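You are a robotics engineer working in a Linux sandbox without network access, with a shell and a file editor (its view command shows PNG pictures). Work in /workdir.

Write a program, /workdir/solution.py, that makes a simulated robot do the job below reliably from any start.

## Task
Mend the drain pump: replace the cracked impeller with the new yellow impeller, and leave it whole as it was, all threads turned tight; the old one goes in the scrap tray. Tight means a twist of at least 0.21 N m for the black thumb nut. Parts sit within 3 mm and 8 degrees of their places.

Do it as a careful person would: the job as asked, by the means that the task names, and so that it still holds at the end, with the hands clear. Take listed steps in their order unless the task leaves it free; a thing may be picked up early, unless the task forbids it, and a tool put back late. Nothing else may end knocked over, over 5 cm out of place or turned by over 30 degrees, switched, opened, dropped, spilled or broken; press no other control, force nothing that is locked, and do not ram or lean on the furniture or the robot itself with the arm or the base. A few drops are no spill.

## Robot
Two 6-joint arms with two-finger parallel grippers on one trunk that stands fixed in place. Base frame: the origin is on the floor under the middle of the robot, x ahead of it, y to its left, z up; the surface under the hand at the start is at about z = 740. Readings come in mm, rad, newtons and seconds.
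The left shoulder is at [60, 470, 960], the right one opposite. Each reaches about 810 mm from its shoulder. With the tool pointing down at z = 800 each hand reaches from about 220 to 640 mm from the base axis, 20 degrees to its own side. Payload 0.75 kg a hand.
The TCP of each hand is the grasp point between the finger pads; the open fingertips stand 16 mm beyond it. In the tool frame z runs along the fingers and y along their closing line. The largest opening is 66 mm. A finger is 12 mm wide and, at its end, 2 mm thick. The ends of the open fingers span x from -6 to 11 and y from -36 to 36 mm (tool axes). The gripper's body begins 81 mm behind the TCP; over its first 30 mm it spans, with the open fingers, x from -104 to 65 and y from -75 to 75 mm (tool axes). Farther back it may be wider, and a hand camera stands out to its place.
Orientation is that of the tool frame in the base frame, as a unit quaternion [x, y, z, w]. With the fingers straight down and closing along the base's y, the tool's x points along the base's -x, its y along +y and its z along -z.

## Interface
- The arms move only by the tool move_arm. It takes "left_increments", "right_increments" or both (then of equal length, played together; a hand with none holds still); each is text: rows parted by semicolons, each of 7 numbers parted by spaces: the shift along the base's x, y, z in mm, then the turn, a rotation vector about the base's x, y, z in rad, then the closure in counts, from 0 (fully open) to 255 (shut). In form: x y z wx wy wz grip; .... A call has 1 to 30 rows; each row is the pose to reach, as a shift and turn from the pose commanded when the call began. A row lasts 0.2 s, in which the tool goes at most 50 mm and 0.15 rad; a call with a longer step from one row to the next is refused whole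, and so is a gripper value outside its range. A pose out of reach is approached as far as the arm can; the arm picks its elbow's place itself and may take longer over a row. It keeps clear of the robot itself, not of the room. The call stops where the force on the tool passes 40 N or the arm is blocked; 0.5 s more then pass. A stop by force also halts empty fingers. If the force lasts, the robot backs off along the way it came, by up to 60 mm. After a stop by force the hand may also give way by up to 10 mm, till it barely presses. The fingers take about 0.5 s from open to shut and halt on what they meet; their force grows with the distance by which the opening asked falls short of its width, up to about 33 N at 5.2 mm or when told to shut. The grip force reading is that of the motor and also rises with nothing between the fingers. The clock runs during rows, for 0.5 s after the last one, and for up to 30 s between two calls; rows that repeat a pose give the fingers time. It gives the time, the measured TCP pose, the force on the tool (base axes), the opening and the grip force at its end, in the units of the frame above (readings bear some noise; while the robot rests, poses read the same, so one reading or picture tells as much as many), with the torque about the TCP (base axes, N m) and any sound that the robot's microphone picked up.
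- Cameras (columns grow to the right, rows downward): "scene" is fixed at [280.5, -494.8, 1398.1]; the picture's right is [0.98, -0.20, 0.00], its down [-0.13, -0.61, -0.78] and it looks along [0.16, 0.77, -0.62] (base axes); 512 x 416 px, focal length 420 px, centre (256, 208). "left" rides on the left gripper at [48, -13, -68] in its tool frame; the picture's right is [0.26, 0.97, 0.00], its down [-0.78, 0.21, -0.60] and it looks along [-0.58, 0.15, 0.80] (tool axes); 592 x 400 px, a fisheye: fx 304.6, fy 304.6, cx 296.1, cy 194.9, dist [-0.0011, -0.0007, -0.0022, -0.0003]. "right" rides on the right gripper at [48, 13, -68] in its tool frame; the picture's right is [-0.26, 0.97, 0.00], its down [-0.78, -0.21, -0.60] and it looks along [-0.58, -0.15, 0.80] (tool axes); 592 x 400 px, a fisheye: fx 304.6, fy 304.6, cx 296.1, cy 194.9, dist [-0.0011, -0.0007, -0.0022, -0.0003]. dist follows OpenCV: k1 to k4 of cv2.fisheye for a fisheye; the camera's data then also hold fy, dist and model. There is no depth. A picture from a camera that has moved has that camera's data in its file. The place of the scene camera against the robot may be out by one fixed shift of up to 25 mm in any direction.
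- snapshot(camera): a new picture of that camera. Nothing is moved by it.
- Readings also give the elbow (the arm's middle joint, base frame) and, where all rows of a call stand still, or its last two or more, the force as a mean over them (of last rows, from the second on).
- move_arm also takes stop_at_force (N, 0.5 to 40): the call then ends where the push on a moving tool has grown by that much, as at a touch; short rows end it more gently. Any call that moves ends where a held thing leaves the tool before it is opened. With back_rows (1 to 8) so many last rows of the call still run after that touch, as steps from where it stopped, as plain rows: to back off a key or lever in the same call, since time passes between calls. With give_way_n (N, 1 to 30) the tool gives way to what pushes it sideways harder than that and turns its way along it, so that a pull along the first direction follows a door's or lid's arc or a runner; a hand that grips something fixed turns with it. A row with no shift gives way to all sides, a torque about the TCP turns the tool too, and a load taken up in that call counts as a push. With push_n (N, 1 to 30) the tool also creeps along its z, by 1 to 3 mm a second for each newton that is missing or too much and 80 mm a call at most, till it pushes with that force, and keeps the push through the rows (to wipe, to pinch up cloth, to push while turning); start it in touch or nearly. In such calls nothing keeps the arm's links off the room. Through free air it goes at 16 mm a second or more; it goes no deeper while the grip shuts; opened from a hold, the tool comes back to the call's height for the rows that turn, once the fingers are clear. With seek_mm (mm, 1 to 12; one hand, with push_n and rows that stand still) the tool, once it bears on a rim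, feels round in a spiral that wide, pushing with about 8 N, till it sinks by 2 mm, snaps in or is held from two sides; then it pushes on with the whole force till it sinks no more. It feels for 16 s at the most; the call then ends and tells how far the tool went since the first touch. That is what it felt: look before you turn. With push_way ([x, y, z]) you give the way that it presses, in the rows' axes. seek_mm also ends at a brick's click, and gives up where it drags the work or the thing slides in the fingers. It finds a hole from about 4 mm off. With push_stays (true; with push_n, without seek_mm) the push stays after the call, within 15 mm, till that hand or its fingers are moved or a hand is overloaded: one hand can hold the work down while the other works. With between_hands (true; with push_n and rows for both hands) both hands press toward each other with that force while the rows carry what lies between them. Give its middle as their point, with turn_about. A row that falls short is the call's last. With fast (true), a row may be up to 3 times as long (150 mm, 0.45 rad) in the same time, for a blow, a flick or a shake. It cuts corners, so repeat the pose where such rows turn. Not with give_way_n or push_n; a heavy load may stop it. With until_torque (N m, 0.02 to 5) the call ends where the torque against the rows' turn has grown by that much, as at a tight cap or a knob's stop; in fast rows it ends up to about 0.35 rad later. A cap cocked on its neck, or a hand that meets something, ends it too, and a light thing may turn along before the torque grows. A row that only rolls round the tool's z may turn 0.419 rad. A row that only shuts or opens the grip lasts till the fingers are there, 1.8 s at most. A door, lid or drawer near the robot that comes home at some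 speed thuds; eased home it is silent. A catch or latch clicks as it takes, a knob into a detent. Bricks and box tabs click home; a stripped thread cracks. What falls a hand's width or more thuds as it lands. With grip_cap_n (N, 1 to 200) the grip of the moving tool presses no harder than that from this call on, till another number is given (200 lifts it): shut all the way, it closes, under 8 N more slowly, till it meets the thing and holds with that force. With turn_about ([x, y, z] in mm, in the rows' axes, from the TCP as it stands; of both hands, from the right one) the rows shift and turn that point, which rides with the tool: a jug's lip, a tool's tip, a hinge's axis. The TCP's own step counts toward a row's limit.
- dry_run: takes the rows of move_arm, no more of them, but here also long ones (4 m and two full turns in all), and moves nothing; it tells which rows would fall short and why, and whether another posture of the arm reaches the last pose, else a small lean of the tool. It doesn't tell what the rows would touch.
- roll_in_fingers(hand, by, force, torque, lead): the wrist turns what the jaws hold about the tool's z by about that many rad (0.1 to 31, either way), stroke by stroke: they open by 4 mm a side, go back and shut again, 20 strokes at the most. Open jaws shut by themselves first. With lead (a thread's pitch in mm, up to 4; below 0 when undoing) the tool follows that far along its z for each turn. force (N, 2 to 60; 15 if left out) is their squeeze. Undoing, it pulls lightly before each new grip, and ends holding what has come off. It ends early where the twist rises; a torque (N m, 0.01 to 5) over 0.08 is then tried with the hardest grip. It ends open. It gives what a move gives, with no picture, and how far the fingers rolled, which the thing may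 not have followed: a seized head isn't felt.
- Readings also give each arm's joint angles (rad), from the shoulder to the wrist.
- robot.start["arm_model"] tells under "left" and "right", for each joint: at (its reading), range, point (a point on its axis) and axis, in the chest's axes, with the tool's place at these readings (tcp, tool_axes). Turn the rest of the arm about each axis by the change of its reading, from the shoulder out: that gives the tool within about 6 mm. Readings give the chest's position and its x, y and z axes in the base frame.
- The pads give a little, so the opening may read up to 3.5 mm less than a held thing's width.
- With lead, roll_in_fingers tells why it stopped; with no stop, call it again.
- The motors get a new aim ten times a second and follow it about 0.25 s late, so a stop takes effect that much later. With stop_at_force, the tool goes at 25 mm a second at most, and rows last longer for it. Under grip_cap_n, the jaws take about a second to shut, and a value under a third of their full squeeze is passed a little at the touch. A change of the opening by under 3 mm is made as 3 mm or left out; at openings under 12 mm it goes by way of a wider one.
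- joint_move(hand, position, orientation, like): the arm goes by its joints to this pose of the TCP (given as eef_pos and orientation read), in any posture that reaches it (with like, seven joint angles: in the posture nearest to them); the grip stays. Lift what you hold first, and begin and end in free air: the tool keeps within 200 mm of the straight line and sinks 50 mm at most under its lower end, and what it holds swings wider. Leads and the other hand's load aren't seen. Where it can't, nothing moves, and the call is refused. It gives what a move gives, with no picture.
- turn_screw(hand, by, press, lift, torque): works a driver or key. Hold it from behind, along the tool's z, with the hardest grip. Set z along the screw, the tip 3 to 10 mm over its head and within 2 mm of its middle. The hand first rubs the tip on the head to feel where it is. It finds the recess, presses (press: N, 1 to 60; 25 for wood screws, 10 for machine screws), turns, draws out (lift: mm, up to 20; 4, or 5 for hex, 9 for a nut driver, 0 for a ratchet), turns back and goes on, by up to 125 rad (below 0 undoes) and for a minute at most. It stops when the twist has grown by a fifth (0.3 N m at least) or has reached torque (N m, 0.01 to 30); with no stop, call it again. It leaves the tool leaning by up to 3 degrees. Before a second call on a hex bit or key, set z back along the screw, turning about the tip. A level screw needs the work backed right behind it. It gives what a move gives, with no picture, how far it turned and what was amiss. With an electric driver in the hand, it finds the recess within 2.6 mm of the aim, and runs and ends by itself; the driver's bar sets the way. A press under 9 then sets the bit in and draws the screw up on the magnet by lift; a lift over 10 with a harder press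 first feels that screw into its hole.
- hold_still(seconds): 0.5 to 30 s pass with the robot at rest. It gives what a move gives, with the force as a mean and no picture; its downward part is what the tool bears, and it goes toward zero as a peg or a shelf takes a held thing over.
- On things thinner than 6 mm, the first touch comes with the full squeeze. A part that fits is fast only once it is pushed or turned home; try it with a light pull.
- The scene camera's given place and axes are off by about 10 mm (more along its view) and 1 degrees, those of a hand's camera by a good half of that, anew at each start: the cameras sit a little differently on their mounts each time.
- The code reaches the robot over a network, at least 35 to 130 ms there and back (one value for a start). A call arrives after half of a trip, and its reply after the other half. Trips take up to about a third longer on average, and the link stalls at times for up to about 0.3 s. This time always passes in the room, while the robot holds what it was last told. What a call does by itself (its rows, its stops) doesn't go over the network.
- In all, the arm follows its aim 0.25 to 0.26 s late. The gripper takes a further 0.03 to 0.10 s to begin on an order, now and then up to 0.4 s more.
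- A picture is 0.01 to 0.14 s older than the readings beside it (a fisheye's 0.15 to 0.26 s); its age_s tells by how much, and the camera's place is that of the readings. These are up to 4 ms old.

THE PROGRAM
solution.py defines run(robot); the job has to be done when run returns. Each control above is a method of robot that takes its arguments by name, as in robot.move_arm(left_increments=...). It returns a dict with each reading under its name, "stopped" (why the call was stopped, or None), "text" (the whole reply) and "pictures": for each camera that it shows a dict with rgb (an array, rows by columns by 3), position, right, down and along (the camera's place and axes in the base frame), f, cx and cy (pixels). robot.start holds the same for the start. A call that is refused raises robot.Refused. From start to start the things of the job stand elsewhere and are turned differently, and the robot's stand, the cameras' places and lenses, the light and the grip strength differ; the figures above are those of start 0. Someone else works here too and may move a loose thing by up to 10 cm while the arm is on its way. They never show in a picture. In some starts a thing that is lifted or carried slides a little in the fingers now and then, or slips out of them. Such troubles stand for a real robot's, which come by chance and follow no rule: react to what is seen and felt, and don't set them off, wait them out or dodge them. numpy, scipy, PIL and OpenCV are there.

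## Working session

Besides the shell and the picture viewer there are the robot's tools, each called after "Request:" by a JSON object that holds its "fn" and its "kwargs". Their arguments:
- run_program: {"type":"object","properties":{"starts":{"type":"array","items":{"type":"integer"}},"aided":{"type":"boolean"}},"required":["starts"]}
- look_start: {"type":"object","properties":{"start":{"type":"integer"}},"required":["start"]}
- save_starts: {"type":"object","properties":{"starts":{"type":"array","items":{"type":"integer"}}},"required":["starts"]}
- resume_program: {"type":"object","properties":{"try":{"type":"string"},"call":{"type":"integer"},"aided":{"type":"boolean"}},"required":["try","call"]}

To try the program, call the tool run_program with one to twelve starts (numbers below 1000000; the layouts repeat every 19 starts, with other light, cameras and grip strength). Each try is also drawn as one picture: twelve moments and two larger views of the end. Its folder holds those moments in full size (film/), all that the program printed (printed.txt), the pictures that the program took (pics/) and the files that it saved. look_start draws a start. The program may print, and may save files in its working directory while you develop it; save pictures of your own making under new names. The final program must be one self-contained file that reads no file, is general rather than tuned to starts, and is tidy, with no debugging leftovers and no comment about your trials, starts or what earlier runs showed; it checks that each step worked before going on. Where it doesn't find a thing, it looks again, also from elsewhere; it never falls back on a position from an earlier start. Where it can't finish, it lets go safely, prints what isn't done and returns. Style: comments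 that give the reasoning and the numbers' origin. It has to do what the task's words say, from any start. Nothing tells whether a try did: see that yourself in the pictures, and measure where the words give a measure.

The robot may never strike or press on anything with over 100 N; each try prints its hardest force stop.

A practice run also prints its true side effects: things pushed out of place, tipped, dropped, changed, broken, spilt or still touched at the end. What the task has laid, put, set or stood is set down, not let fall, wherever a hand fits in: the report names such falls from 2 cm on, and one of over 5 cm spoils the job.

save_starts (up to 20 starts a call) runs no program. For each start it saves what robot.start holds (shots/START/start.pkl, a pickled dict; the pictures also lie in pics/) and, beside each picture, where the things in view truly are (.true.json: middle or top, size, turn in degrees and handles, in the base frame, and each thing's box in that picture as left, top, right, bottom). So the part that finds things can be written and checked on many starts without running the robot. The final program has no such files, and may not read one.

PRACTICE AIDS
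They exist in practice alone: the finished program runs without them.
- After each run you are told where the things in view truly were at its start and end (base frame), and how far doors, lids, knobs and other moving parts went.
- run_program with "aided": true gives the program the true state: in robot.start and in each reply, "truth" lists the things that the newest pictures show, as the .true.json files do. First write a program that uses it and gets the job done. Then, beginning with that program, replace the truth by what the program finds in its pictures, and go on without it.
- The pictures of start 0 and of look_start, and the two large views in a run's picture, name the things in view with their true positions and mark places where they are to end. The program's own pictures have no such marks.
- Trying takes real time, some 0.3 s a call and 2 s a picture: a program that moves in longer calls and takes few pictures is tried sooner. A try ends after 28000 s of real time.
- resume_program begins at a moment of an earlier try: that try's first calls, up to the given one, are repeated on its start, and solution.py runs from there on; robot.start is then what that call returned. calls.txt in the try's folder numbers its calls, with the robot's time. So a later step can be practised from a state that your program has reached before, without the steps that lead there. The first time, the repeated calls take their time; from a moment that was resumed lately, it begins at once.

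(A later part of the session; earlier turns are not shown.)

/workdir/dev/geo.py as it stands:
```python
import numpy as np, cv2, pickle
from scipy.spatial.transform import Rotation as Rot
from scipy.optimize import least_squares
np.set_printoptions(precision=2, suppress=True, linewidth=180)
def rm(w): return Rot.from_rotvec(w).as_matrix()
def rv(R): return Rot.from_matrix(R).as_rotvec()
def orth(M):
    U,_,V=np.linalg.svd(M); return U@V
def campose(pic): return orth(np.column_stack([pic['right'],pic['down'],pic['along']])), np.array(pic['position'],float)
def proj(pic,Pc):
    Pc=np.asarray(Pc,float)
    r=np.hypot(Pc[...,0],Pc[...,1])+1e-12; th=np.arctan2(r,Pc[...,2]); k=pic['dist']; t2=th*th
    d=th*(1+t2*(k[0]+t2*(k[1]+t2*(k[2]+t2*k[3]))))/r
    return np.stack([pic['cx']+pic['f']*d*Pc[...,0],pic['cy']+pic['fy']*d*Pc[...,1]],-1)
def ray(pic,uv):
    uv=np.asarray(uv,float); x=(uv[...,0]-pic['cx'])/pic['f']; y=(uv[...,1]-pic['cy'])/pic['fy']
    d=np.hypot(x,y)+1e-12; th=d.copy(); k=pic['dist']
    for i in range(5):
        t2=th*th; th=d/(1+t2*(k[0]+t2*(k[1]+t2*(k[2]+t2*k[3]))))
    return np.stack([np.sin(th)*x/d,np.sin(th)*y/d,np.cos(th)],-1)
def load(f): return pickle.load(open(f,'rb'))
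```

View /tmp/m.png

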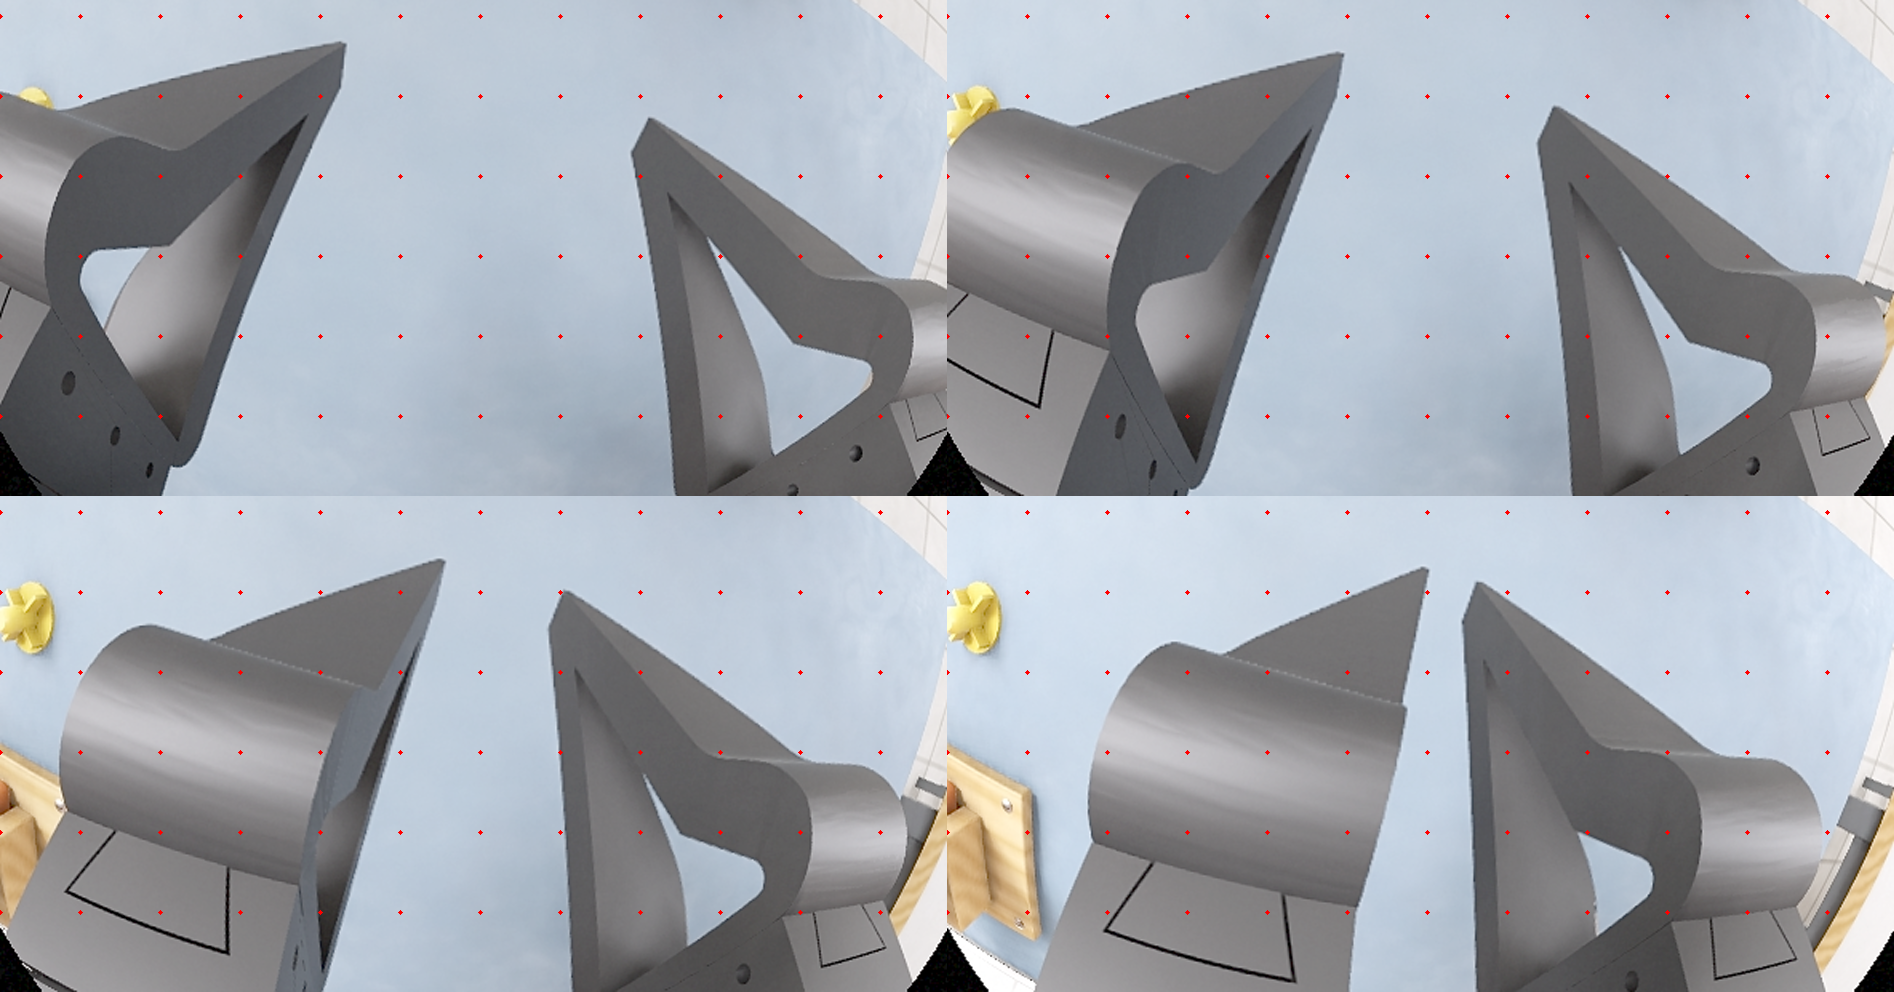

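```bash
cd /workdir/dev; cat > fing0.py <<'EOF'
from geo import *
obs={'l000':((0,0),{'A':(346,44),'B':(340,87),'N':(178,150),'NO':(65,110),'H':(306,115),'K':(169,245),'F':(181,467),'BB':(50,304)},
  {'A':(650,118),'B':(631,152),'N':(820,276),'H':(667,192),'K':(795,344),'BB':(890,403),'NO':(885,277)}),
'l080':((947,0),{'A':(1343,54),'B':(1337,96),'N':(1220,174),'H':(1311,128),'K':(1206,270),'BB':(1110,350),'F':(1195,488)},
  {'A':(1555,106),'B':(1537,143),'N':(1722,271),'H':(1569,181),'K':(1689,342),'BB':(1795,405),'NO':(1795,272)}),
'l160':((0,496),{'A':(445,561),'BB':(298,885),'BO':(65,812)},{'A':(565,590),'B':(549,628),'N':(712,757),'H':(575,668),'K':(682,834),'BB':(785,915),'BO':(884,902),'NO':(808,763)}),
'l220':((947,496),{'A':(1429,569),'BB':(1359,907),'BO':(1093,843)},{'A':(1478,582),'B':(1462,622),'N':(1605,748),'BB':(1673,922),'BO':(1795,908),'NO':(1718,755)})}
D={k:load(f'../runs/004_start13/{k}.pkl') for k in obs}
print([D[k]['r']['left_gripper_width'] for k in obs])
Rs=[];ps=[]
import glob
for f in glob.glob('../runs/004_*/[lp]*.pkl'):
    d=load(f); R,p=campose(d['pic']); Rs.append(d['R'].T@R); ps.append(d['R'].T@(p-d['p']))
R0=orth(np.mean(Rs,0)); p0=np.mean(ps,0); print(np.round(R0,4).tolist(),p0,np.std(ps,0))
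names=['A','B','N','NO','H','K','F','BB','BO']
def res(x):
    R=rm(x[:3])@R0; p=p0+x[3:6]; r=list(x[:3]/0.01)+list(x[3:6]/100); X=x[6:].reshape(-1,3)
    for n,v in zip(names,X):
        if n[-1]!='O': r.append(v[1]*(100 if n=='A' else 2))
    r.append((X[0,2]-16)*10); r.append((X[0,0]+X[1,0]))
    for k,(o,l,rr) in obs.items():
        w=D[k]['r']['left_gripper_width']
        for s,dd in ((-1,l),(1,rr)):
            for n,uv in dd.items():
                v=X[names.index(n)]; v=np.array([v[0],s*(v[1]+w/2),v[2]])
                r+=list(proj(D[k]['pic'],(v-p)@R)-((np.array(uv)-o)/1.6+[-.5,89.5]))
    return r
s=least_squares(res,[0]*6+[0,0,0]*len(names))
print(np.degrees(s.x[:3]),s.x[3:6],np.std(s.fun))
for n,v in zip(names,s.x[6:].reshape(-1,3)): print(n,v)
R=rm(s.x[:3])@R0; p=p0+s.x[3:6]
ims=[]
for k,sg in (('l000',-1),('l000',1),('l160',1)):
    w=D[k]['r']['left_gripper_width']; sc=8
    Z,X=np.meshgrid(np.arange(20,-80,-1/sc),np.arange(-35,45,1/sc),indexing='ij')
    uv=proj(D[k]['pic'],(np.stack([X,0*X+sg*w/2,Z],-1)-p)@R).astype(np.float32)
    im=cv2.remap(D[k]['pic']['rgb'],uv[...,0],uv[...,1],cv2.INTER_CUBIC); im=((im/255)**.55*255).astype(np.uint8)
    for x in range(-30,45,10):
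        for z in range(10,-80,-10): cv2.circle(im,((x+35)*sc,(20-z)*sc),2 if x or z else 5,(255,0,0),-1)
    ims.append(im)
cv2.imwrite('/tmp/m.png',np.hstack(ims)[:,:,::-1])
EOF
python3 fing0.py
```

```text
[66.0, 45.0, 25.0, 10.0]
[[0.2563, -0.7758, -0.5765], [0.9666, 0.2059, 0.1527], [0.0002, -0.5964, 0.8027]] [ 48.79 -11.91 -67.37] [0.15 0.16 0.16]
[ 0.73 -0.    0.53] [-3.62 -3.71 -4.83] 2.322122341811606
A [ 4.96  0.   16.  ]
B [-4.96 -0.16 16.32]
N [ 16.85   4.44 -39.99]
NO [ 17.29  20.92 -38.68]
H [-1.3   1.45 -2.05]
K [  7.95   4.64 -43.88]
F [-15.55   3.84 -59.31]
BB [ 15.85   7.17 -58.61]
BO [ 15.37  25.93 -58.68]
```

View /tmp/m.png

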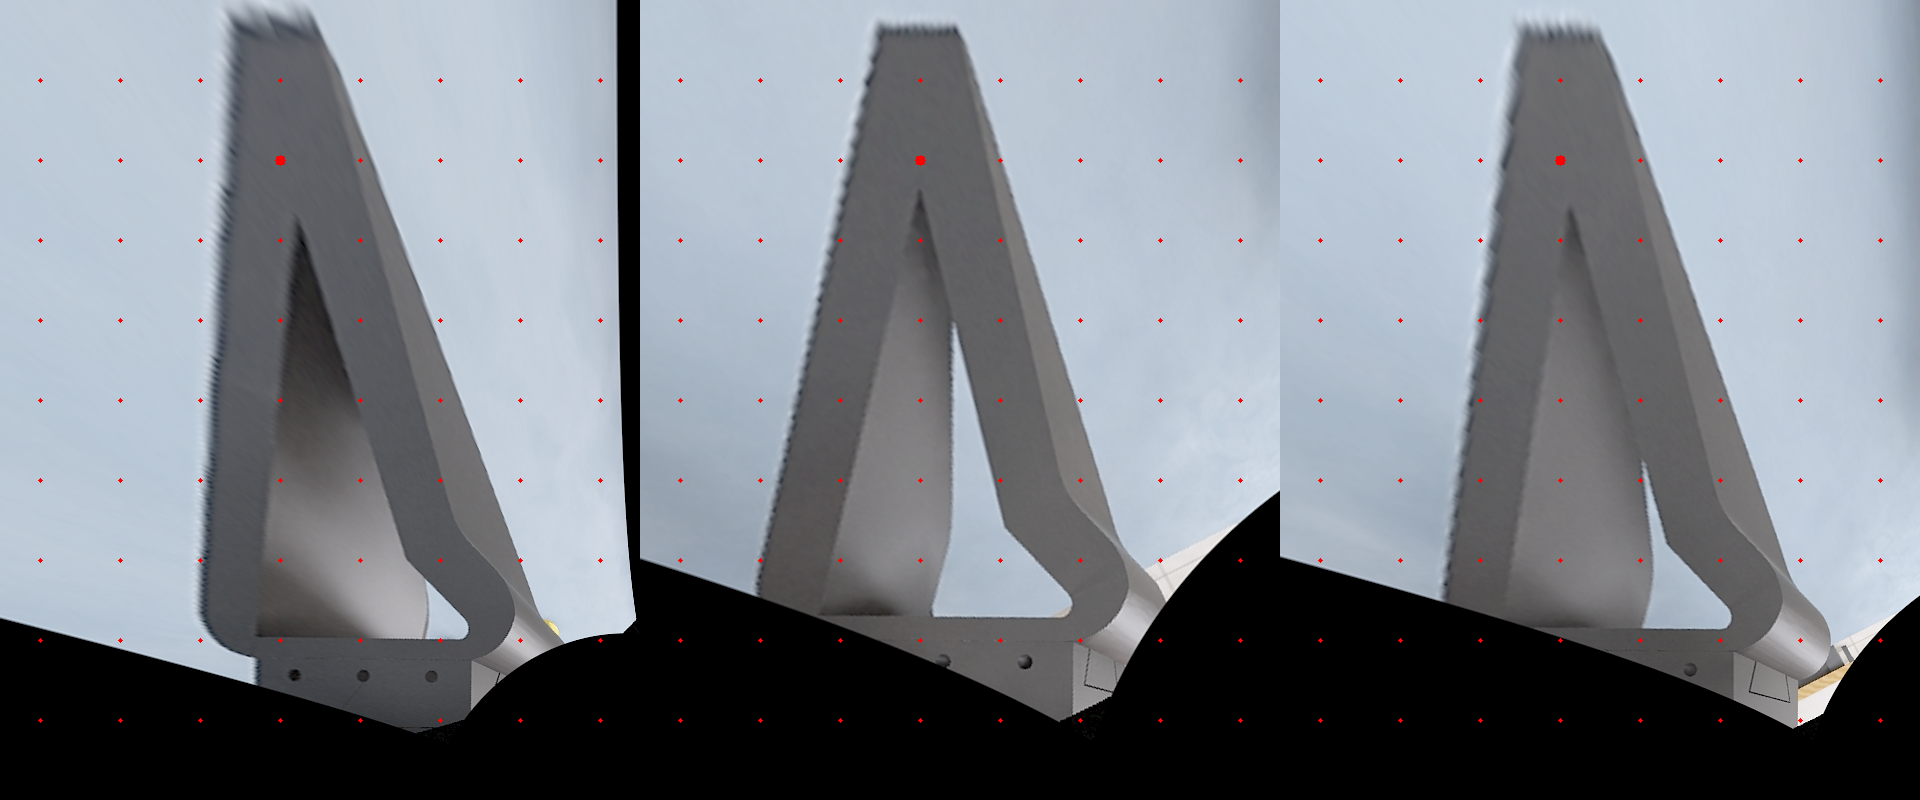

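```bash
cd /workdir/dev; sed -e "s/if n\[-1\]!='O': r.append(v\[1\]\*(100 if n=='A' else 2))/if n=='A': r.append(v[1]*0.01)/" fing0.py > fing1.py; python3 fing1.py; grep -h "^ t=" ../runs/004_start13/printed.txt | head -1 | cut -c1-20; python3 -c "
from geo import *
import glob
for s in (0,2,4,6,13,18): print([ (load(f)['r']['left_gripper_width'],load(f)['r']['left_grasp_force']) for f in sorted(glob.glob(f'../runs/004_start{s}/l*.pkl'))])
"
```

```text
[66.0, 45.0, 25.0, 10.0]
[[0.2563, -0.7758, -0.5765], [0.9666, 0.2059, 0.1527], [0.0002, -0.5964, 0.8027]] [ 48.79 -11.91 -67.37] [0.15 0.16 0.16]
[ 0.52 -0.    0.3 ] [-3.1  -4.53 -6.  ] 0.6940807483785509
A [ 4.99  0.27 16.  ]
B [-4.99  0.07 16.17]
N [ 15.92   5.91 -39.49]
NO [ 17.61  21.23 -39.58]
H [-2.32  2.49 -0.87]
K [  6.51   6.33 -43.56]
F [-27.77   7.93 -57.75]
BB [ 15.59   8.   -59.43]
BO [ 15.14  26.99 -59.51]
 t=25.1 p [520.9 279
[(66.0, 0.0), (45.0, 0.1), (25.0, 0.1), (10.0, 0.1), (0.0, 25.5)]
[(66.1, 0.0), (45.1, 0.1), (24.8, 0.1), (10.1, 0.1), (0.0, 26.2)]
[(66.1, 0.0), (44.9, 0.1), (24.9, 0.0), (9.9, 0.1), (0.0, 26.0)]
[(66.0, 0.2), (45.0, 0.1), (25.0, 0.0), (10.0, 0.0), (0.0, 25.8)]
[(66.0, 0.1), (45.0, 0.0), (25.0, 0.0), (10.0, 0.0), (0.0, 25.5)]
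[(66.0, 0.0), (45.0, 0.0), (25.0, 0.1), (10.0, 0.0), (0.0, 25.7)]
```

```bash
cd /workdir/dev; cat > vis.py <<'EOF'
import numpy as np, cv2, copy
from scipy.spatial import ConvexHull
from scipy.spatial.transform import Rotation

def turn(v): return Rotation.from_rotvec(v).as_matrix()
def rotvec(R): return Rotation.from_matrix(R[:3, :3]).as_rotvec()
def pose(p=(0, 0, 0), R=None):
    T = np.eye(4); T[:3, 3] = p
    if R is not None: T[:3, :3] = R
    return T
def inv(T): return pose(-T[:3, :3].T @ T[:3, 3], T[:3, :3].T)
def apply(T, pts): return np.asarray(pts, float) @ T[:3, :3].T + T[:3, 3]
def unit(v): return v / (np.linalg.norm(v, axis=-1, keepdims=True) + 1e-12)
def nudge(x): return pose(x[:3], turn(x[3:6]))

# paints: brightness, red-blue, green-magenta
PAINT = {'bench': (135, -40, 3), 'wood': (160, 100, 15), 'black': (50, 2, 0), 'white': (200, 5, 1),
         'orange': (125, 150, -30), 'brass': (85, 90, 0), 'steel': (150, 8, 0), 'hole': (35, 15, 0),
         'yellow': (165, 150, 45), 'red': (100, 140, -65), 'finger': (42, 2, 0), 'bore': (110, 8, 0), 'brown': (90, 60, 5)}
CHANNELS = np.array([[1/3, 1/3, 1/3], [1, 0, -1], [-.5, 1, -.5]], np.float32)

class Solid:
    def __init__(self, points, paint, traced=True, name=''):
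        self.points = np.array(points, float); self.paint = paint; self.traced = traced; self.name = name
        hull = ConvexHull(self.points)
        _, first, face = np.unique(np.round(hull.equations, 5) + 0.0, axis=0, return_index=True, return_inverse=True)
        self.planes = hull.equations[first]; face = face.ravel()
        self.edges = np.array([(*np.delete(hull.simplices[a], k), face[a], face[b])
                               for a, around in enumerate(hull.neighbors) for k, b in enumerate(around)
                               if face[a] < face[b]])
    def moved(self, T):
        s = copy.copy(self); s.points = apply(T, self.points); s.planes = self.planes @ inv(T); return s

def prism(outline, z0, z1, paint, **kw): return Solid([(x, y, z) for z in (z0, z1) for x, y in outline], paint, **kw)
def box(x0, x1, y0, y1, z0, z1, paint, **kw): return prism([(x0, y0), (x1, y0), (x1, y1), (x0, y1)], z0, z1, paint, **kw)
def ring(x, y, r, n=24):
    a = np.arange(n) * 2 * np.pi / n; r = r * (1 + (np.pi / n) ** 2 / 2)
    return np.column_stack([x + r * np.cos(a), y + r * np.sin(a)])
def cylinder(x, y, r, z0, z1, paint, n=24, **kw): return prism(ring(x, y, r, n), z0, z1, paint, **kw)
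def moved(solids, T): return [s.moved(T) for s in solids]

def cast(solids, rays):
    depth = np.full(len(rays), np.inf); which = np.full(len(rays), -1)
    for k, s in enumerate(solids):
        centre = s.points.mean(0); r2 = ((s.points - centre) ** 2).sum(1).max()
        near = np.flatnonzero(centre @ centre - np.maximum(rays @ centre, 0) ** 2 < r2)
        if not len(near): continue
        slope = rays[near] @ s.planes[:, :3].T
        t = -s.planes[:, 3] / np.where(np.abs(slope) < 1e-9, 1e-9, slope)
        enter = np.where(slope < -1e-9, t, 0).max(1); leave = np.where(slope >= -1e-9, t, np.inf).min(1)
        hit = (enter < leave) & (enter < depth[near])
        depth[near[hit]] = enter[hit]; which[near[hit]] = k
    return depth, which

class Picture:
    def __init__(self, data):
        self.data = data; self.rgb = data['rgb']
        self.f = np.array([data['f'], data.get('fy', data['f'])]); self.c = np.array([data['cx'], data['cy']])
        self.dist = data.get('dist')
        U, _, V = np.linalg.svd(np.column_stack([data['right'], data['down'], data['along']]))
        self.given = pose(data['position'], U @ V)
        self.planes = self.rgb.astype(np.float32) @ CHANNELS.T
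        self.size = np.array(self.rgb.shape[1::-1])
    def _bend(self, th):
        k, t2 = self.dist, th * th
        return 1 + t2 * (k[0] + t2 * (k[1] + t2 * (k[2] + t2 * k[3])))
    def project(self, P):
        if self.dist is None: return self.c + self.f * P[..., :2] / np.maximum(P[..., 2:], 1e-6)
        r = np.hypot(P[..., 0], P[..., 1]) + 1e-12; th = np.arctan2(r, P[..., 2])
        return self.c + self.f * P[..., :2] * (th * self._bend(th) / r)[..., None]
    def rays(self, uv):
        xy = (np.asarray(uv, float) - self.c) / self.f
        if self.dist is None: return unit(np.concatenate([xy, np.ones_like(xy[..., :1])], -1))
        d = np.linalg.norm(xy, axis=-1, keepdims=True) + 1e-12; th = d / self._bend(d / self._bend(d))
        return np.concatenate([xy / d * np.sin(th), np.cos(th)], -1)
    def inside(self, uv, margin=3):
        ok = ((uv > margin) & (uv < self.size - 1 - margin)).all(-1)
        return ok if self.dist is None else ok & (np.linalg.norm(uv - self.c, axis=-1) < 305 - margin)
    def sample(self, image, uv):
        flat = uv.reshape(-1, uv.shape[-2], 2).astype(np.float32)
        out = cv2.remap(image, flat, None, cv2.INTER_LINEAR, borderMode=cv2.BORDER_REPLICATE)
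        return out.reshape(uv.shape[:-1] + (-1,))

def outline(pic, body, others, spacing=4.0):
    """body, others in camera frame. returns dict of arrays"""
    P, Q, K, IJT = [], [], [], []
    for k, s in enumerate(body):
        if not s.traced: continue
        front = s.planes[:, 3] > 0
        e = s.edges[front[s.edges[:, 2]] != front[s.edges[:, 3]]]
        if not len(e): continue
        a, b = s.points[e[:, 0]], s.points[e[:, 1]]
        length = np.linalg.norm(pic.project(a) - pic.project(b), axis=1).clip(0, 800)
        ends = np.cumsum(length)
        at = np.arange(spacing / 2, ends[-1], spacing)
        i = np.searchsorted(ends, at); t = ((ends[i] - at) / length[i])[:, None]
        P.append(a[i] * t + b[i] * (1 - t))
        n = unit(np.cross(a[i], b[i])); n *= -np.sign(n @ s.points.mean(0))[:, None]
        Q.append(unit(b[i] - a[i])); K.append(np.column_stack([np.full(len(i), k), e[i, :2], t, n]))
    if not P: return None
    P, Q, K = np.vstack(P), np.vstack(Q), np.vstack(K)
    uv = pic.project(P); along = unit(pic.project(P + 0.1 * Q) - uv); normal = along[:, ::-1] * [1, -1]
    normal *= np.sign(((pic.project(P + 0.1 * K[:, 4:]) - uv) * normal).sum(1))[:, None]
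    solids = body + others; k = K[:, 0].astype(int)
    _, inner = cast(solids, pic.rays(uv - 0.7 * normal))
    _, inner2 = cast(solids, pic.rays(uv - 2.0 * normal))
    depth, outer = cast(solids, pic.rays(uv + 0.7 * normal))
    _, outer2 = cast(solids, pic.rays(uv + 2.5 * normal))
    colours = np.array([PAINT[s.paint] for s in solids] + [PAINT['bench']], float)
    step = colours[inner] - colours[outer]
    ok = (inner == k) & (colours[inner2] == colours[inner]).all(1) & (colours[outer2] == colours[outer]).all(1)
    ok &= (np.linalg.norm(step, axis=1) > 35) & (depth > np.linalg.norm(P, axis=1) - 3) & pic.inside(uv, 5)
    return dict(P=P[ok], uv=uv[ok], normal=normal[ok], step=step[ok], K=K[ok], outer=outer[ok], inner=inner[ok])

def find_edges(pic, o, reach):
    s = np.arange(-reach - 1, reach + 1.01, 0.5)
    n = o['normal']; along = n[:, ::-1] * [1, -1]
    line = o['uv'][:, None] + s[:, None] * n[:, None]
    prof = sum(pic.sample(pic.planes, line + d * along[:, None]) for d in (-1, 0, 1)) / 3
    weight = o['step'] * [0.5, 1, 1]; weight /= (weight * o['step']).sum(1, keepdims=True)
    value = np.einsum('nsc,nc->ns', prof, weight)
    drop = value[:, :-4] - value[:, 4:]; s = s[2:-2]
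    peak = (drop[:, 1:-1] >= drop[:, :-2]) & (drop[:, 1:-1] > drop[:, 2:])
    i = np.where(peak, drop[:, 1:-1] * (1 - 0.5 * (s[1:-1] / reach) ** 2), -1).argmax(1) + 1
    r = np.arange(len(i)); a, b, c = drop[r, i - 1], drop[r, i], drop[r, i + 1]
    off = s[i] + 0.25 * (a - c) / np.minimum(a - 2 * b + c, -1e-6)
    good = peak[r, i - 1] & (b > 0.1)
    return np.where(good, off, 0), np.where(good, np.clip(b / 0.3, 0, 1), 0)

def fit(views, x, sigma, reaches=(8, 5, 3, 2), centre=None):
    """views: list of (picture, body, place(x)->T cam<-body, others(x))"""
    x = np.array(x, float); centre = x.copy() if centre is None else centre; sigma = np.array(sigma, float)
    for reach in reaches:
        found = []
        for pic, body, place, others in views:
            T = place(x); o = outline(pic, moved(body, T), others)
            if o is None or not len(o['P']): continue
            off, w = find_edges(pic, o, reach)
            found.append((pic, place, apply(inv(T), o['P']), o['uv'] + off[:, None] * o['normal'], o['normal'], w, o))
        if not found: return x, 0.0, 0, None, found
        def misses(x): return np.concatenate([((pic.project(apply(place(x), P)) - uv) * n).sum(1) for pic, place, P, uv, n, w, o in found])
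        strength = np.concatenate([f[5] for f in found])
        r = misses(x); J = np.column_stack([(misses(x + d) - r) * 100 for d in np.diag(sigma / 100)])
        z0 = (x - centre) / sigma; dz = np.zeros(len(x))
        for scale in (reach / 2, reach / 3, reach / 4, reach / 5):
            w = strength / (1 + ((r + J @ dz) / max(scale, 0.5)) ** 2) / max(1.0, reach / 2) ** 2
            H = J.T @ (J * w[:, None]) + np.eye(len(x))
            dz = -np.linalg.solve(H, J.T @ (w * r) + z0)
        x = x + dz * sigma
    good = (strength > 0) & (np.abs(r + J @ dz) < 1.0)
    return x, good.mean(), good.sum(), np.sqrt(np.diag(np.linalg.inv(H))) * sigma, found

def draw(pic, found, x=None, sc=2, gamma=0.8):
    im = cv2.resize(((pic.rgb / 255) ** gamma * 255).astype(np.uint8), None, fx=sc, fy=sc, interpolation=cv2.INTER_CUBIC)
    for p, place, P, uv, n, w, o in found:
        if p is not pic: continue
        q = pic.project(apply(place(x), P)) if x is not None else o['uv']
        r = ((q - uv) * n).sum(1)
        for a, b, c in zip(q, w, r):
            col = (255, 0, 0) if b == 0 else (0, 255, 0) if abs(c) < 1 else (255, 0, 255)
            cv2.circle(im, tuple(np.round(((a + .5) * sc - .5) * 8).astype(int)), 8, col, -1, cv2.LINE_AA, 3)
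    return im
EOF
cat > fing2.py <<'EOF'
from vis import *
import pickle, glob
from scipy.optimize import least_squares
np.set_printoptions(precision=2, suppress=True, linewidth=180)
R0=np.array([[0.2563, -0.7758, -0.5765], [0.9666, 0.2059, 0.1527], [0.0002, -0.5964, 0.8027]]); U,_,V=np.linalg.svd(R0); R0=U@V
MOUNT={'left':pose([48.8,-11.9,-67.4],R0),'right':pose([48.8,11.9,-67.4],np.diag([1,-1,1])@R0@np.diag([-1,1,1]))}
G=dict(ax=5,bx=-5,ay=0.2,by=0.2,aoy=1.5,az=16,bz=16,nx=16.,ny=6,nox=17,noy=21.2,fx=-22.,fy=6,cx=15.5,cz=-52,cr=8,ci=7.3,co=25.5)
def fingerpts(g):
    tip=[(g['ax'],g['ay'],g['az']),(g['bx'],g['by'],g['bz']),(g['ax'],g['aoy'],g['az']),(g['bx'],g['aoy'],g['bz']-.5),(g['nx'],g['ny'],-40),(g['nox'],g['noy'],-40),(g['fx'],g['fy'],-40),(g['fx']+3,g['noy'],-40)]
    bul=[(x,y+(-0.107*(z+52) if y==g['ci'] else -0.3*(z+52)),z) for y in (g['ci'],g['co']) for x,z in ring(g['cx'],g['cz'],g['cr'],16)]
    root=[(x,y,z) for x in (-27,15) for y,z in ((6,-40),(21,-40),(8,-60),(27,-60),(9,-75),(27,-75))]
    return [np.array(a,float) for a in (tip,bul,root)]
def finger(g,s):
    a,b,c=fingerpts(g)
    return [Solid(a*[1,s,1],'finger'),Solid(b*[1,s,1],'finger'),Solid(c*[1,s,1],'finger',traced=False)]
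def load(f): return pickle.load(open(f,'rb'))
def views(ds,side,g):
    V=[]
    for d in ds:
        pic=Picture(d['pic']); w=d['r'][side+'_gripper_width']
        body=moved(finger(g,-1),pose([0,-w/2,0]))+moved(finger(g,1),pose([0,w/2,0]))
        V.append((pic,body,lambda x:inv(pose(x[:3])@MOUNT[side]@pose(R=turn(x[3:]))),[]))
    return V
if __name__=='__main__':
    S=[0,2,4,6,13,18]
    DS={s:[load(f) for f in sorted(glob.glob(f'../runs/004_start{s}/l*.pkl'))[:4]] for s in S}
    X={s:np.zeros(6) for s in S}
    keys=[k for k in G if k not in('az','ax','ay','nx','ny')]
    for it in range(5):
        F={}
        for s in S:
            V=views(DS[s],'left',G)
            X[s],q,n,sd,F[s]=fit(V,X[s],[5,5,5,.01,.01,.01],(40,30,20,12,8,5,3) if it==0 else (5,3) if it<3 else (3,2),centre=np.zeros(6))
            if it in(0,4): print(s,X[s][:3],np.degrees(X[s][3:]),round(q,2),n,sd[:3],np.degrees(sd[3:]))
        def res(z):
            g=dict(G); g.update(zip(keys,z[:len(keys)])); fp=fingerpts(g); r=[(z[:len(keys)]-[G[k] for k in keys])/3]
            for j,s in enumerate(S):
                x=z[len(keys)+6*j:][:6]; r.append(x/[5,5,5,.01,.01,.01])
                for d,(pic,place,P,uv,n,w,o) in zip(DS[s],F[s]):
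                    wd=d['r']['left_gripper_width']; pts=[p*[1,sg,1]+[0,sg*wd/2,0] for sg in(-1,1) for p in fp]
                    off=np.cumsum([0]+[len(p) for p in pts]); pts=np.vstack(pts); K=o['K']; k=K[:,0].astype(int)
                    P=pts[off[k]+K[:,1].astype(int)]*K[:,3:4]+pts[off[k]+K[:,2].astype(int)]*(1-K[:,3:4])
                    r.append(((pic.project(apply(place(x),P))-uv)*n).sum(1)*w)
            return np.concatenate(r)
        sol=least_squares(res,np.concatenate([[G[k] for k in keys]]+[X[s] for s in S]),loss='soft_l1',f_scale=0.7,x_scale='jac',max_nfev=15)
        G.update(zip(keys,sol.x[:len(keys)]))
        for j,s in enumerate(S): X[s]=sol.x[len(keys)+6*j:][:6]
    print({k:round(float(v),2) for k,v in G.items()})
    ims=[draw(f[0],F[13],X[13],1.6,0.6)[100:] for f in F[13]]
    cv2.imwrite('/tmp/m.png',np.vstack([np.hstack(ims[:2]),np.hstack(ims[2:])])[:,:,::-1])
EOF
time python3 fing2.py
```

```text
0 [-1.79 -1.21 -8.66] [ 1.25 -0.43 -0.34] 0.52 507 [0.07 0.15 0.08] [0.06 0.09 0.05]
2 [-6.58 -1.63 -7.58] [0.58 0.01 0.25] 0.5 483 [0.08 0.18 0.09] [0.05 0.12 0.05]
4 [-2.13 -9.36 -7.04] [ 0.87 -0.24  0.15] 0.49 473 [0.06 0.06 0.07] [0.06 0.05 0.04]
6 [-7.06  6.51  1.02] [ 1.02 -0.2  -0.03] 0.52 520 [0.11 0.23 0.12] [0.07 0.15 0.05]
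13 [-3.7  -4.97 -8.85] [ 0.93 -0.22 -0.12] 0.53 501 [0.06 0.05 0.07] [0.06 0.05 0.04]
18 [ -1.87  -6.69 -11.8 ] [1.44 0.34 0.21] 0.52 485 [0.07 0.06 0.08] [0.06 0.05 0.05]
0 [-1.52 -1.09 -5.73] [ 0.51 -0.55 -0.21] 0.91 907 [0.05 0.09 0.05] [0.03 0.06 0.02]
2 [-6.29 -1.07 -5.49] [ 0.02 -0.3   0.49] 0.85 873 [0.04 0.09 0.06] [0.03 0.06 0.02]
4 [-1.67 -8.92 -4.3 ] [ 0.12 -0.54  0.31] 0.88 866 [0.04 0.04 0.04] [0.03 0.03 0.02]
6 [-7.89  5.41  4.68] [0.62 0.47 0.08] 0.93 945 [0.04 0.09 0.05] [0.04 0.06 0.02]
13 [-3.4  -4.58 -6.35] [ 0.31 -0.48  0.06] 0.88 865 [0.04 0.03 0.05] [0.03 0.03 0.02]
18 [-1.66 -6.31 -9.38] [0.91 0.14 0.46] 0.84 812 [0.04 0.04 0.05] [0.04 0.03 0.03]
{'ax': 5.0, 'bx': -4.67, 'ay': 0.2, 'by': -0.08, 'aoy': 1.68, 'az': 16.0, 'bz': 15.57, 'nx': 16.0, 'ny': 6.0, 'nox': 15.58, 'noy': 26.26, 'fx': -25.65, 'fy': 5.65, 'cx': 16.37, 'cz': -49.69, 'cr': 7.41, 'ci': 7.25, 'co': 26.1}
real	0m7.355s
user	0m9.885s
sys	0m0.190s
```

View /tmp/m.png

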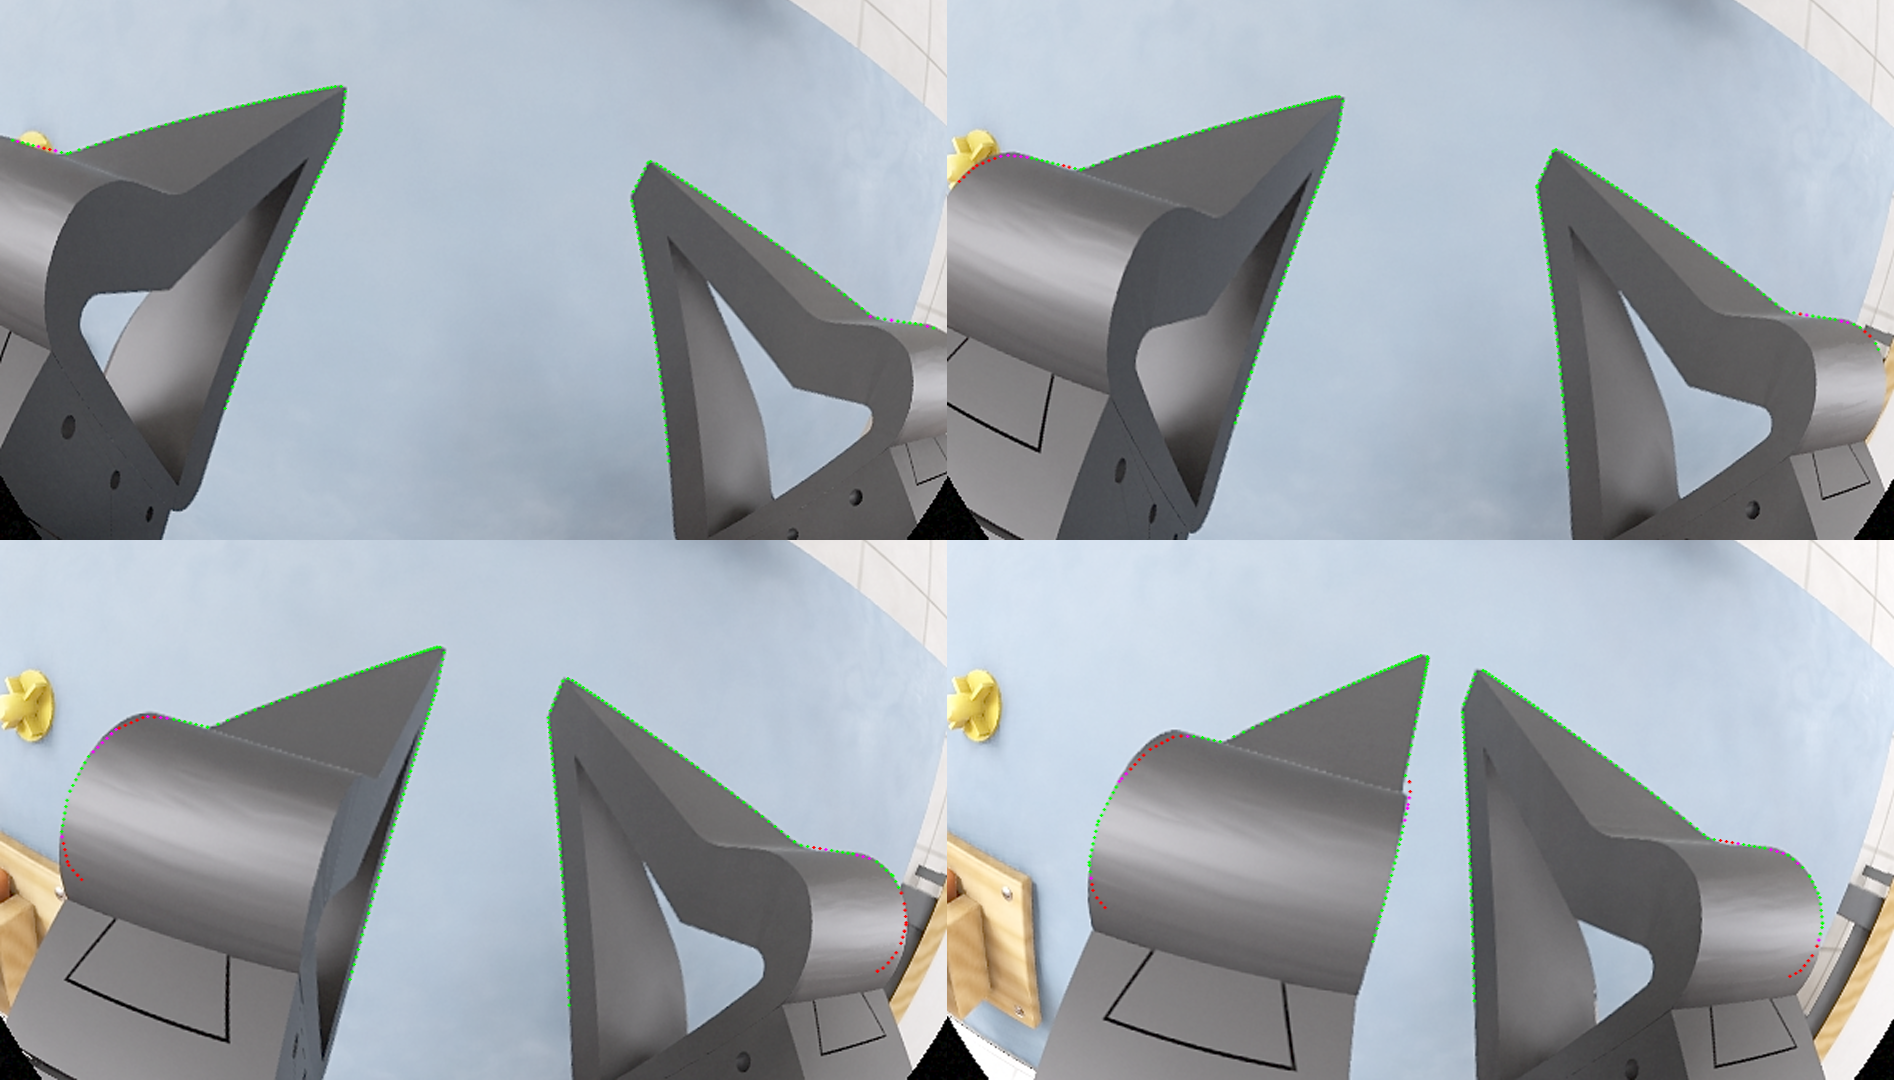

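```bash
cd /workdir/dev; cat >> vis.py <<'EOF'

def tones(planes, level):
    """warmth and lightness, both in -1..1"""
    y = planes[..., 0]
    return np.stack([np.clip((planes[..., 1] / (y + 25) - 0.1) / 0.3, -1, 1), np.clip(np.log((y + 10) / (level + 10)) / 0.7, -1, 0.6)], -1).astype(np.float32)

def paint_points(pic, body, others, count=900, rim=14):
    """points on the body and just around it, with the tones expected there"""
    uv = pic.project(np.vstack([s.points for s in body])); lo = np.maximum(uv.min(0) - rim, 0); hi = np.minimum(uv.max(0) + rim, pic.size)
    if (hi - lo).min() < 8: return None
    d = np.sqrt(np.prod(hi - lo) / count)
    grid = np.stack(np.meshgrid(np.arange(lo[0], hi[0], d), np.arange(lo[1], hi[1], d)), -1)
    rays = pic.rays(grid.reshape(-1, 2)); solids = body + others
    depth, which = cast(solids, rays)
    own = ((which >= 0) & (which < len(body))).reshape(grid.shape[:2])
    if not own.any(): return None
    k = 2 * int(np.ceil(rim / d)) + 1
    keep = cv2.dilate(own.astype(np.uint8), np.ones((k, k), np.uint8)).ravel() > 0
    depth = np.where(own.ravel(), depth, np.median(depth[own.ravel()]))
    colours = np.array([PAINT[s.paint] for s in solids] + [PAINT['bench']], float)
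    return (rays * depth[:, None])[keep], tones(colours[which], PAINT['bench'][0])[keep], own.ravel()[keep]

def hidden(pic, solids):
    g = np.stack(np.meshgrid(np.arange(2, pic.size[0], 4), np.arange(2, pic.size[1], 4)), -1)
    m = (cast(solids, pic.rays(g.reshape(-1, 2)))[1] >= 0) | ~pic.inside(g.reshape(-1, 2), 1)
    m = cv2.dilate(m.reshape(g.shape[:2]).astype(np.uint8), np.ones((3, 3), np.uint8))
    return cv2.resize(m, tuple(int(v) for v in pic.size), interpolation=cv2.INTER_NEAREST) > 0

def search(pic, body, place, x, sigma, hand, others=(), rounds=7, count=250, seed=0):
    """cross-entropy search on colour areas"""
    mask = hidden(pic, hand)
    bench = ~mask & (pic.planes[..., 1] < -0.08 * pic.planes[..., 0])
    level = np.median(pic.planes[..., 0][bench if bench.sum() > 500 else ~mask])
    seen = np.dstack([tones(pic.planes, level), mask.astype(np.float32)])
    rng = np.random.default_rng(seed); x0 = np.array(x, float); sigma = np.array(sigma, float)
    mean = np.zeros(len(x)); cov = np.eye(len(x))
    for k in range(rounds):
        T = place(x0 + mean * sigma)
        if k in (0, 2, 4):
            got = paint_points(pic, moved(body, T), list(others))
            if got is None: return x0, 9
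            P, want, own = got; P = apply(inv(T), P)
        image = cv2.GaussianBlur(seen, (0, 0), max(1.0, 5 - k))
        z = rng.multivariate_normal(mean, cov, count * (3 if k == 0 else 1)); z[0] = mean
        uv = pic.project(np.stack([apply(place(x0 + v * sigma), P) for v in z]))
        s = pic.sample(image, uv); out = np.maximum(s[..., 2], ~pic.inside(uv, 0))
        cost = ((1 - out) * np.minimum(((s[..., :2] - want) ** 2).sum(-1), 2) + 0.7 * out).mean(1) + 0.002 * (z ** 2).sum(1)
        best = z[np.argsort(cost)[:18]]
        mean = best[:6].mean(0); cov = (best - mean).T @ (best - mean) / len(best) + 0.1 * cov
    return x0 + mean * sigma, cost.min()
EOF
cat > pump1.py <<'EOF'
from vis import *
import pickle, glob, sys
import fing2
from fing2 import load, MOUNT
from scipy.optimize import least_squares
from scipy.sparse import lil_matrix
fing2.G.update({'ax': 5.0, 'bx': -4.67, 'ay': 0.2, 'by': -0.08, 'aoy': 1.68, 'az': 16.0, 'bz': 15.57, 'nx': 16.0, 'ny': 6.0, 'nox': 15.58, 'noy': 26.26, 'fx': -25.65, 'fy': 5.65, 'cx': 16.37, 'cz': -50.5, 'cr': 8.5, 'ci': 7.25, 'co': 26.5})
G=dict(bx0=-61,bx1=55,by=83,bz=16,sx0=-50,sx1=44,sy=71.5,sz=17,sr=4,
 cx0=-44,cy=23,cz0=25,cz1=58, wx0=-28,wx1=42,wy0=27,wy1=44,wz=55,
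 f0x=-33,f0y=20,f1x=-21,f1y=58,f2x=-15,f2y=63.5,f3x=-8,f3y=63,f4x=33,f4y=16,fz0=73,
 hr=28,hz=111,ir=14.5,ib=15.3,ii=12,iz=134,er=8.5,ez=108,rw=2,rz=106,nr=13.7,nz0=114.5,br=4.8,bh=2.6,cr=7.5,ox=62,orr=9,oz=96)
def parts(g):
    o=[]
    def B(x0,x1,y0,y1,z0,z1,paint,**k): o.append((np.array([(x,y,z) for z in(z0,z1) for x,y in[(x0,y0),(x1,y0),(x1,y1),(x0,y1)]],float),paint,k))
    def Pr(ol,z0,z1,paint,**k): o.append((np.array([(x,y,z) for z in(z0,z1) for x,y in ol],float),paint,k))
    def C(x,y,r,z0,z1,paint,n=24,**k): Pr(ring(x,y,r,n),z0,z1,paint,**k)
    B(g['bx0'],g['bx1'],-g['by'],g['by'],0,g['bz'],'wood')
    for x in (g['sx0'],g['sx1']):
        for s in(-1,1): C(x,s*g['sy'],g['sr'],g['sz']-.5,g['sz'],'steel',12)
    B(g['cx0'],-15,-g['cy'],g['cy'],g['cz0'],g['cz1'],'orange',traced=False)
    B(-20,30,-26,26,20,60,'black',traced=False)
    C(0,0,17,55,74,'black',12,traced=False)
    for s in(-1,1): B(g['wx0'],g['wx1'],s*g['wy0'],s*g['wy1'],10,g['wz'],'wood',traced=False)
    Pr([(g[f'f{i}x'],s*g[f'f{i}y']) for i in range(5) for s in(-1,1)],g['fz0'],78,'black')
    C(0,0,g['hr'],78,g['hz'],'white',32)
    C(0,0,g['ir'],100,g['iz'],'white'); 
    C(0,0,g['ii'],g['iz']-1,g['iz']+.02,'bore',traced=False)
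    o.append((np.array([(x,y,z) for x in(20,g['ox']) for y,z in ring(0,g['oz'],g['orr'],16)]),'white',{}))
    for s in(-1,1):
        C(-12,s*54,g['er'],78,g['ez'],'white',16)
        Pr([(-12*t+d*g['rw']*.976,s*(54*t+d*g['rw']*.217)) for t in(.4,.95) for d in(-1,1)],78,g['rz'],'white')
        C(-12,s*54,g['cr'],108,115,'brass',16,traced=False)
        C(-12,s*54,g['nr'],g['nz0'],125,'black')
        C(-12,s*54,g['br'],124,125.02,'brass',16)
        C(-12,s*54,g['bh'],124,125.04,'hole',12,traced=False)
    return o
def body(g): return [Solid(p,c,**k) for p,c,k in parts(g)]
def hand(w,HE):
    return moved(moved(fing2.finger(fing2.G,-1),pose([0,-w/2,0]))+moved(fing2.finger(fing2.G,1),pose([0,w/2,0])),inv(HE))
def handeye(ds,side='left'):
    V=fing2.views(ds,side,fing2.G)
    for v in V:
        for s in v[1][1::3]: s.traced=False
    x,q,n,sd,F=fit(V,[-3,0,-3,0,0,0],[5,5,5,.01,.01,.01],(40,30,20,12,8,5,3,2,2),centre=np.zeros(6))
    return inv(V[0][2](x)),x,q
if __name__=='__main__':
    import time
    out=[]; B=body(G)
    for s in [0,2,4,6,13,18]:
        HE,x,q=handeye([load(f) for f in sorted(glob.glob(f'../runs/004_start{s}/l*.pkl'))[:4]]); print(s,x[:3],np.degrees(x[3:]),q)
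        W=pose(load(f'../runs/004_start{s}/info.pkl')['P']+[0,0,740])
        for f in sorted(glob.glob(f'../runs/004_start{s}/p*.pkl')):
            d=load(f); pic=Picture(d['pic']); H=hand(d['r']['left_gripper_width'],HE)
            T0=inv(pic.given@inv(MOUNT['left'])@HE)@W
            place=lambda x:nudge(x)@T0
            t=time.time()
            x,c=search(pic,B,place,np.zeros(6),[6,6,6,.05,.05,.05],H)
            x2,q,n,sd,F=fit([(pic,B,place,H)],x,[8,8,8,.06,.06,.06],(8,5,4,3),centre=np.zeros(6))
            out.append(dict(s=s,f=f,T=place(x2),HE=HE,W=W,q=q,n=n))
            if s==0: print(f[-7:],round(c,2),x[:3],np.degrees(x[3:]),'|',x2[:3],np.degrees(x2[3:]),round(q,2),n,round(time.time()-t,2))
            if s==0: cv2.imwrite(f'/tmp/o{f[-6:-4]}.png',draw(pic,F,x2,2)[:,:,::-1])
        print(np.array([o['q'] for o in out[-15:]]))
    pickle.dump(out,open('poses1.pkl','wb'))
EOF
time python3 pump1.py; python3 -c "
from PIL import Image
W=Image.new('RGB',(1800,1200))
for i,k in enumerate([0,2,8,10,12,13]): W.paste(Image.open(f'/tmp/o{k:02d}.png').crop((230,0,830,600)),(i%3*600,i//3*600))
W.save('/tmp/m.png')"
```

```text
0 [-1.45 -1.01 -5.48] [ 0.43 -0.6  -0.22] 0.9987046632124352
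p00.pkl 0.28 [-0.18  1.75  1.53] [ 0.26 -0.66 -4.19] | [-1.37  1.57  0.73] [ 0.2  -0.33 -4.39] 0.52 197 0.4
p01.pkl 0.34 [-5.63 -0.95  1.46] [-1.83  1.1  -3.38] | [-4.9   0.21  0.34] [-1.7   0.82 -3.48] 0.61 213 0.36
p02.pkl 0.39 [-8.81  0.99  0.97] [-2.17  2.87 -2.23] | [-7.9   0.49  0.67] [-2.3   2.64 -2.24] 0.65 225 0.34
p03.pkl 0.54 [-4.7   4.16  4.16] [-0.86  3.04 -1.29] | [-7.89  3.72  2.72] [-1.11  3.95 -1.02] 0.56 196 0.3
p04.pkl 0.26 [-0.29  2.13  0.14] [ 1.6   0.04 -4.59] | [0.52 4.05 1.41] [ 2.3  -0.42 -4.05] 0.61 207 0.33
p05.pkl 0.34 [0.66 3.68 5.13] [ 2.66 -0.07 -1.51] | [1.6  8.24 1.06] [ 4.05  0.35 -2.99] 0.74 200 0.33
p06.pkl 0.43 [-0.35  9.    3.9 ] [ 3.98  1.92 -1.61] | [-2.14 10.45  3.4 ] [ 4.39  2.8  -1.78] 0.66 146 0.27
p07.pkl 0.3 [-1.42  0.35 -0.11] [-0.13 -0.46 -4.13] | [-0.84  1.44  1.68] [ 0.33 -0.74 -4.16] 0.57 210 0.32
p08.pkl 0.29 [-1.6   2.25  1.27] [-0.11 -0.08 -3.68] | [-2.01  2.18  0.76] [ 0.13  0.06 -4.34] 0.53 192 0.34
p09.pkl 0.21 [0.25 1.79 0.44] [ 0.29 -0.84 -4.78] | [-0.26  2.53 -0.14] [ 0.5  -0.97 -4.56] 0.57 232 0.35
p10.pkl 0.31 [-3.26 -2.98 -1.81] [-1.04  0.02 -3.83] | [-1.06 -0.38  0.05] [-0.22 -0.37 -4.69] 0.63 217 0.36
p11.pkl 0.25 [-1.3   1.42  0.28] [ 0.59  0.93 -5.41] | [-1.98  5.91  0.85] [ 2.    0.99 -4.87] 0.56 161 0.36
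p12.pkl 0.4 [-5.48  2.06 -0.81] [-2.78  2.45 -2.74] | [-5.07  1.95 -0.42] [-2.73  2.32 -2.87] 0.61 218 0.33
p13.pkl 0.22 [0.64 2.89 1.71] [ 2.99  0.27 -3.55] | [2.01 4.7  1.79] [ 3.6  -0.05 -3.62] 0.65 216 0.35
p14.pkl 0.28 [-0.72 -0.68 -3.18] [-0.27 -0.67 -3.75] | [-1.21 -0.42 -1.27] [-0.1  -0.56 -4.12] 0.64 180 0.33
[0.52 0.61 0.65 0.56 0.61 0.74 0.66 0.57 0.53 0.57 0.63 0.56 0.61 0.65 0.64]
2 [-6.2  -1.12 -5.71] [ 0.03 -0.28  0.48] 1.0
[0.58 0.64 0.64 0.59 0.61 0.73 0.69 0.66 0.51 0.61 0.63 0.63 0.64 0.69 0.74]
4 [-1.5  -8.87 -4.29] [ 0.02 -0.6   0.3 ] 0.9972862957937585
[0.67 0.66 0.67 0.6  0.66 0.75 0.65 0.69 0.57 0.64 0.64 0.65 0.67 0.71 0.73]
6 [-7.76  5.43  5.05] [0.44 0.43 0.05] 0.9956709956709957
[0.6  0.61 0.63 0.54 0.62 0.73 0.7  0.62 0.53 0.56 0.63 0.58 0.62 0.66 0.74]
13 [-3.33 -4.65 -6.47] [ 0.3  -0.45  0.05] 1.0
[0.62 0.68 0.69 0.59 0.64 0.74 0.63 0.67 0.58 0.61 0.64 0.59 0.68 0.7  0.73]
18 [-1.55 -6.32 -9.52] [0.89 0.13 0.44] 1.0
[0.65 0.69 0.69 0.59 0.68 0.77 0.65 0.66 0.59 0.63 0.63 0.57 0.67 0.68 0.74]
real	0m31.915s
user	0m31.309s
sys	0m1.016s
```

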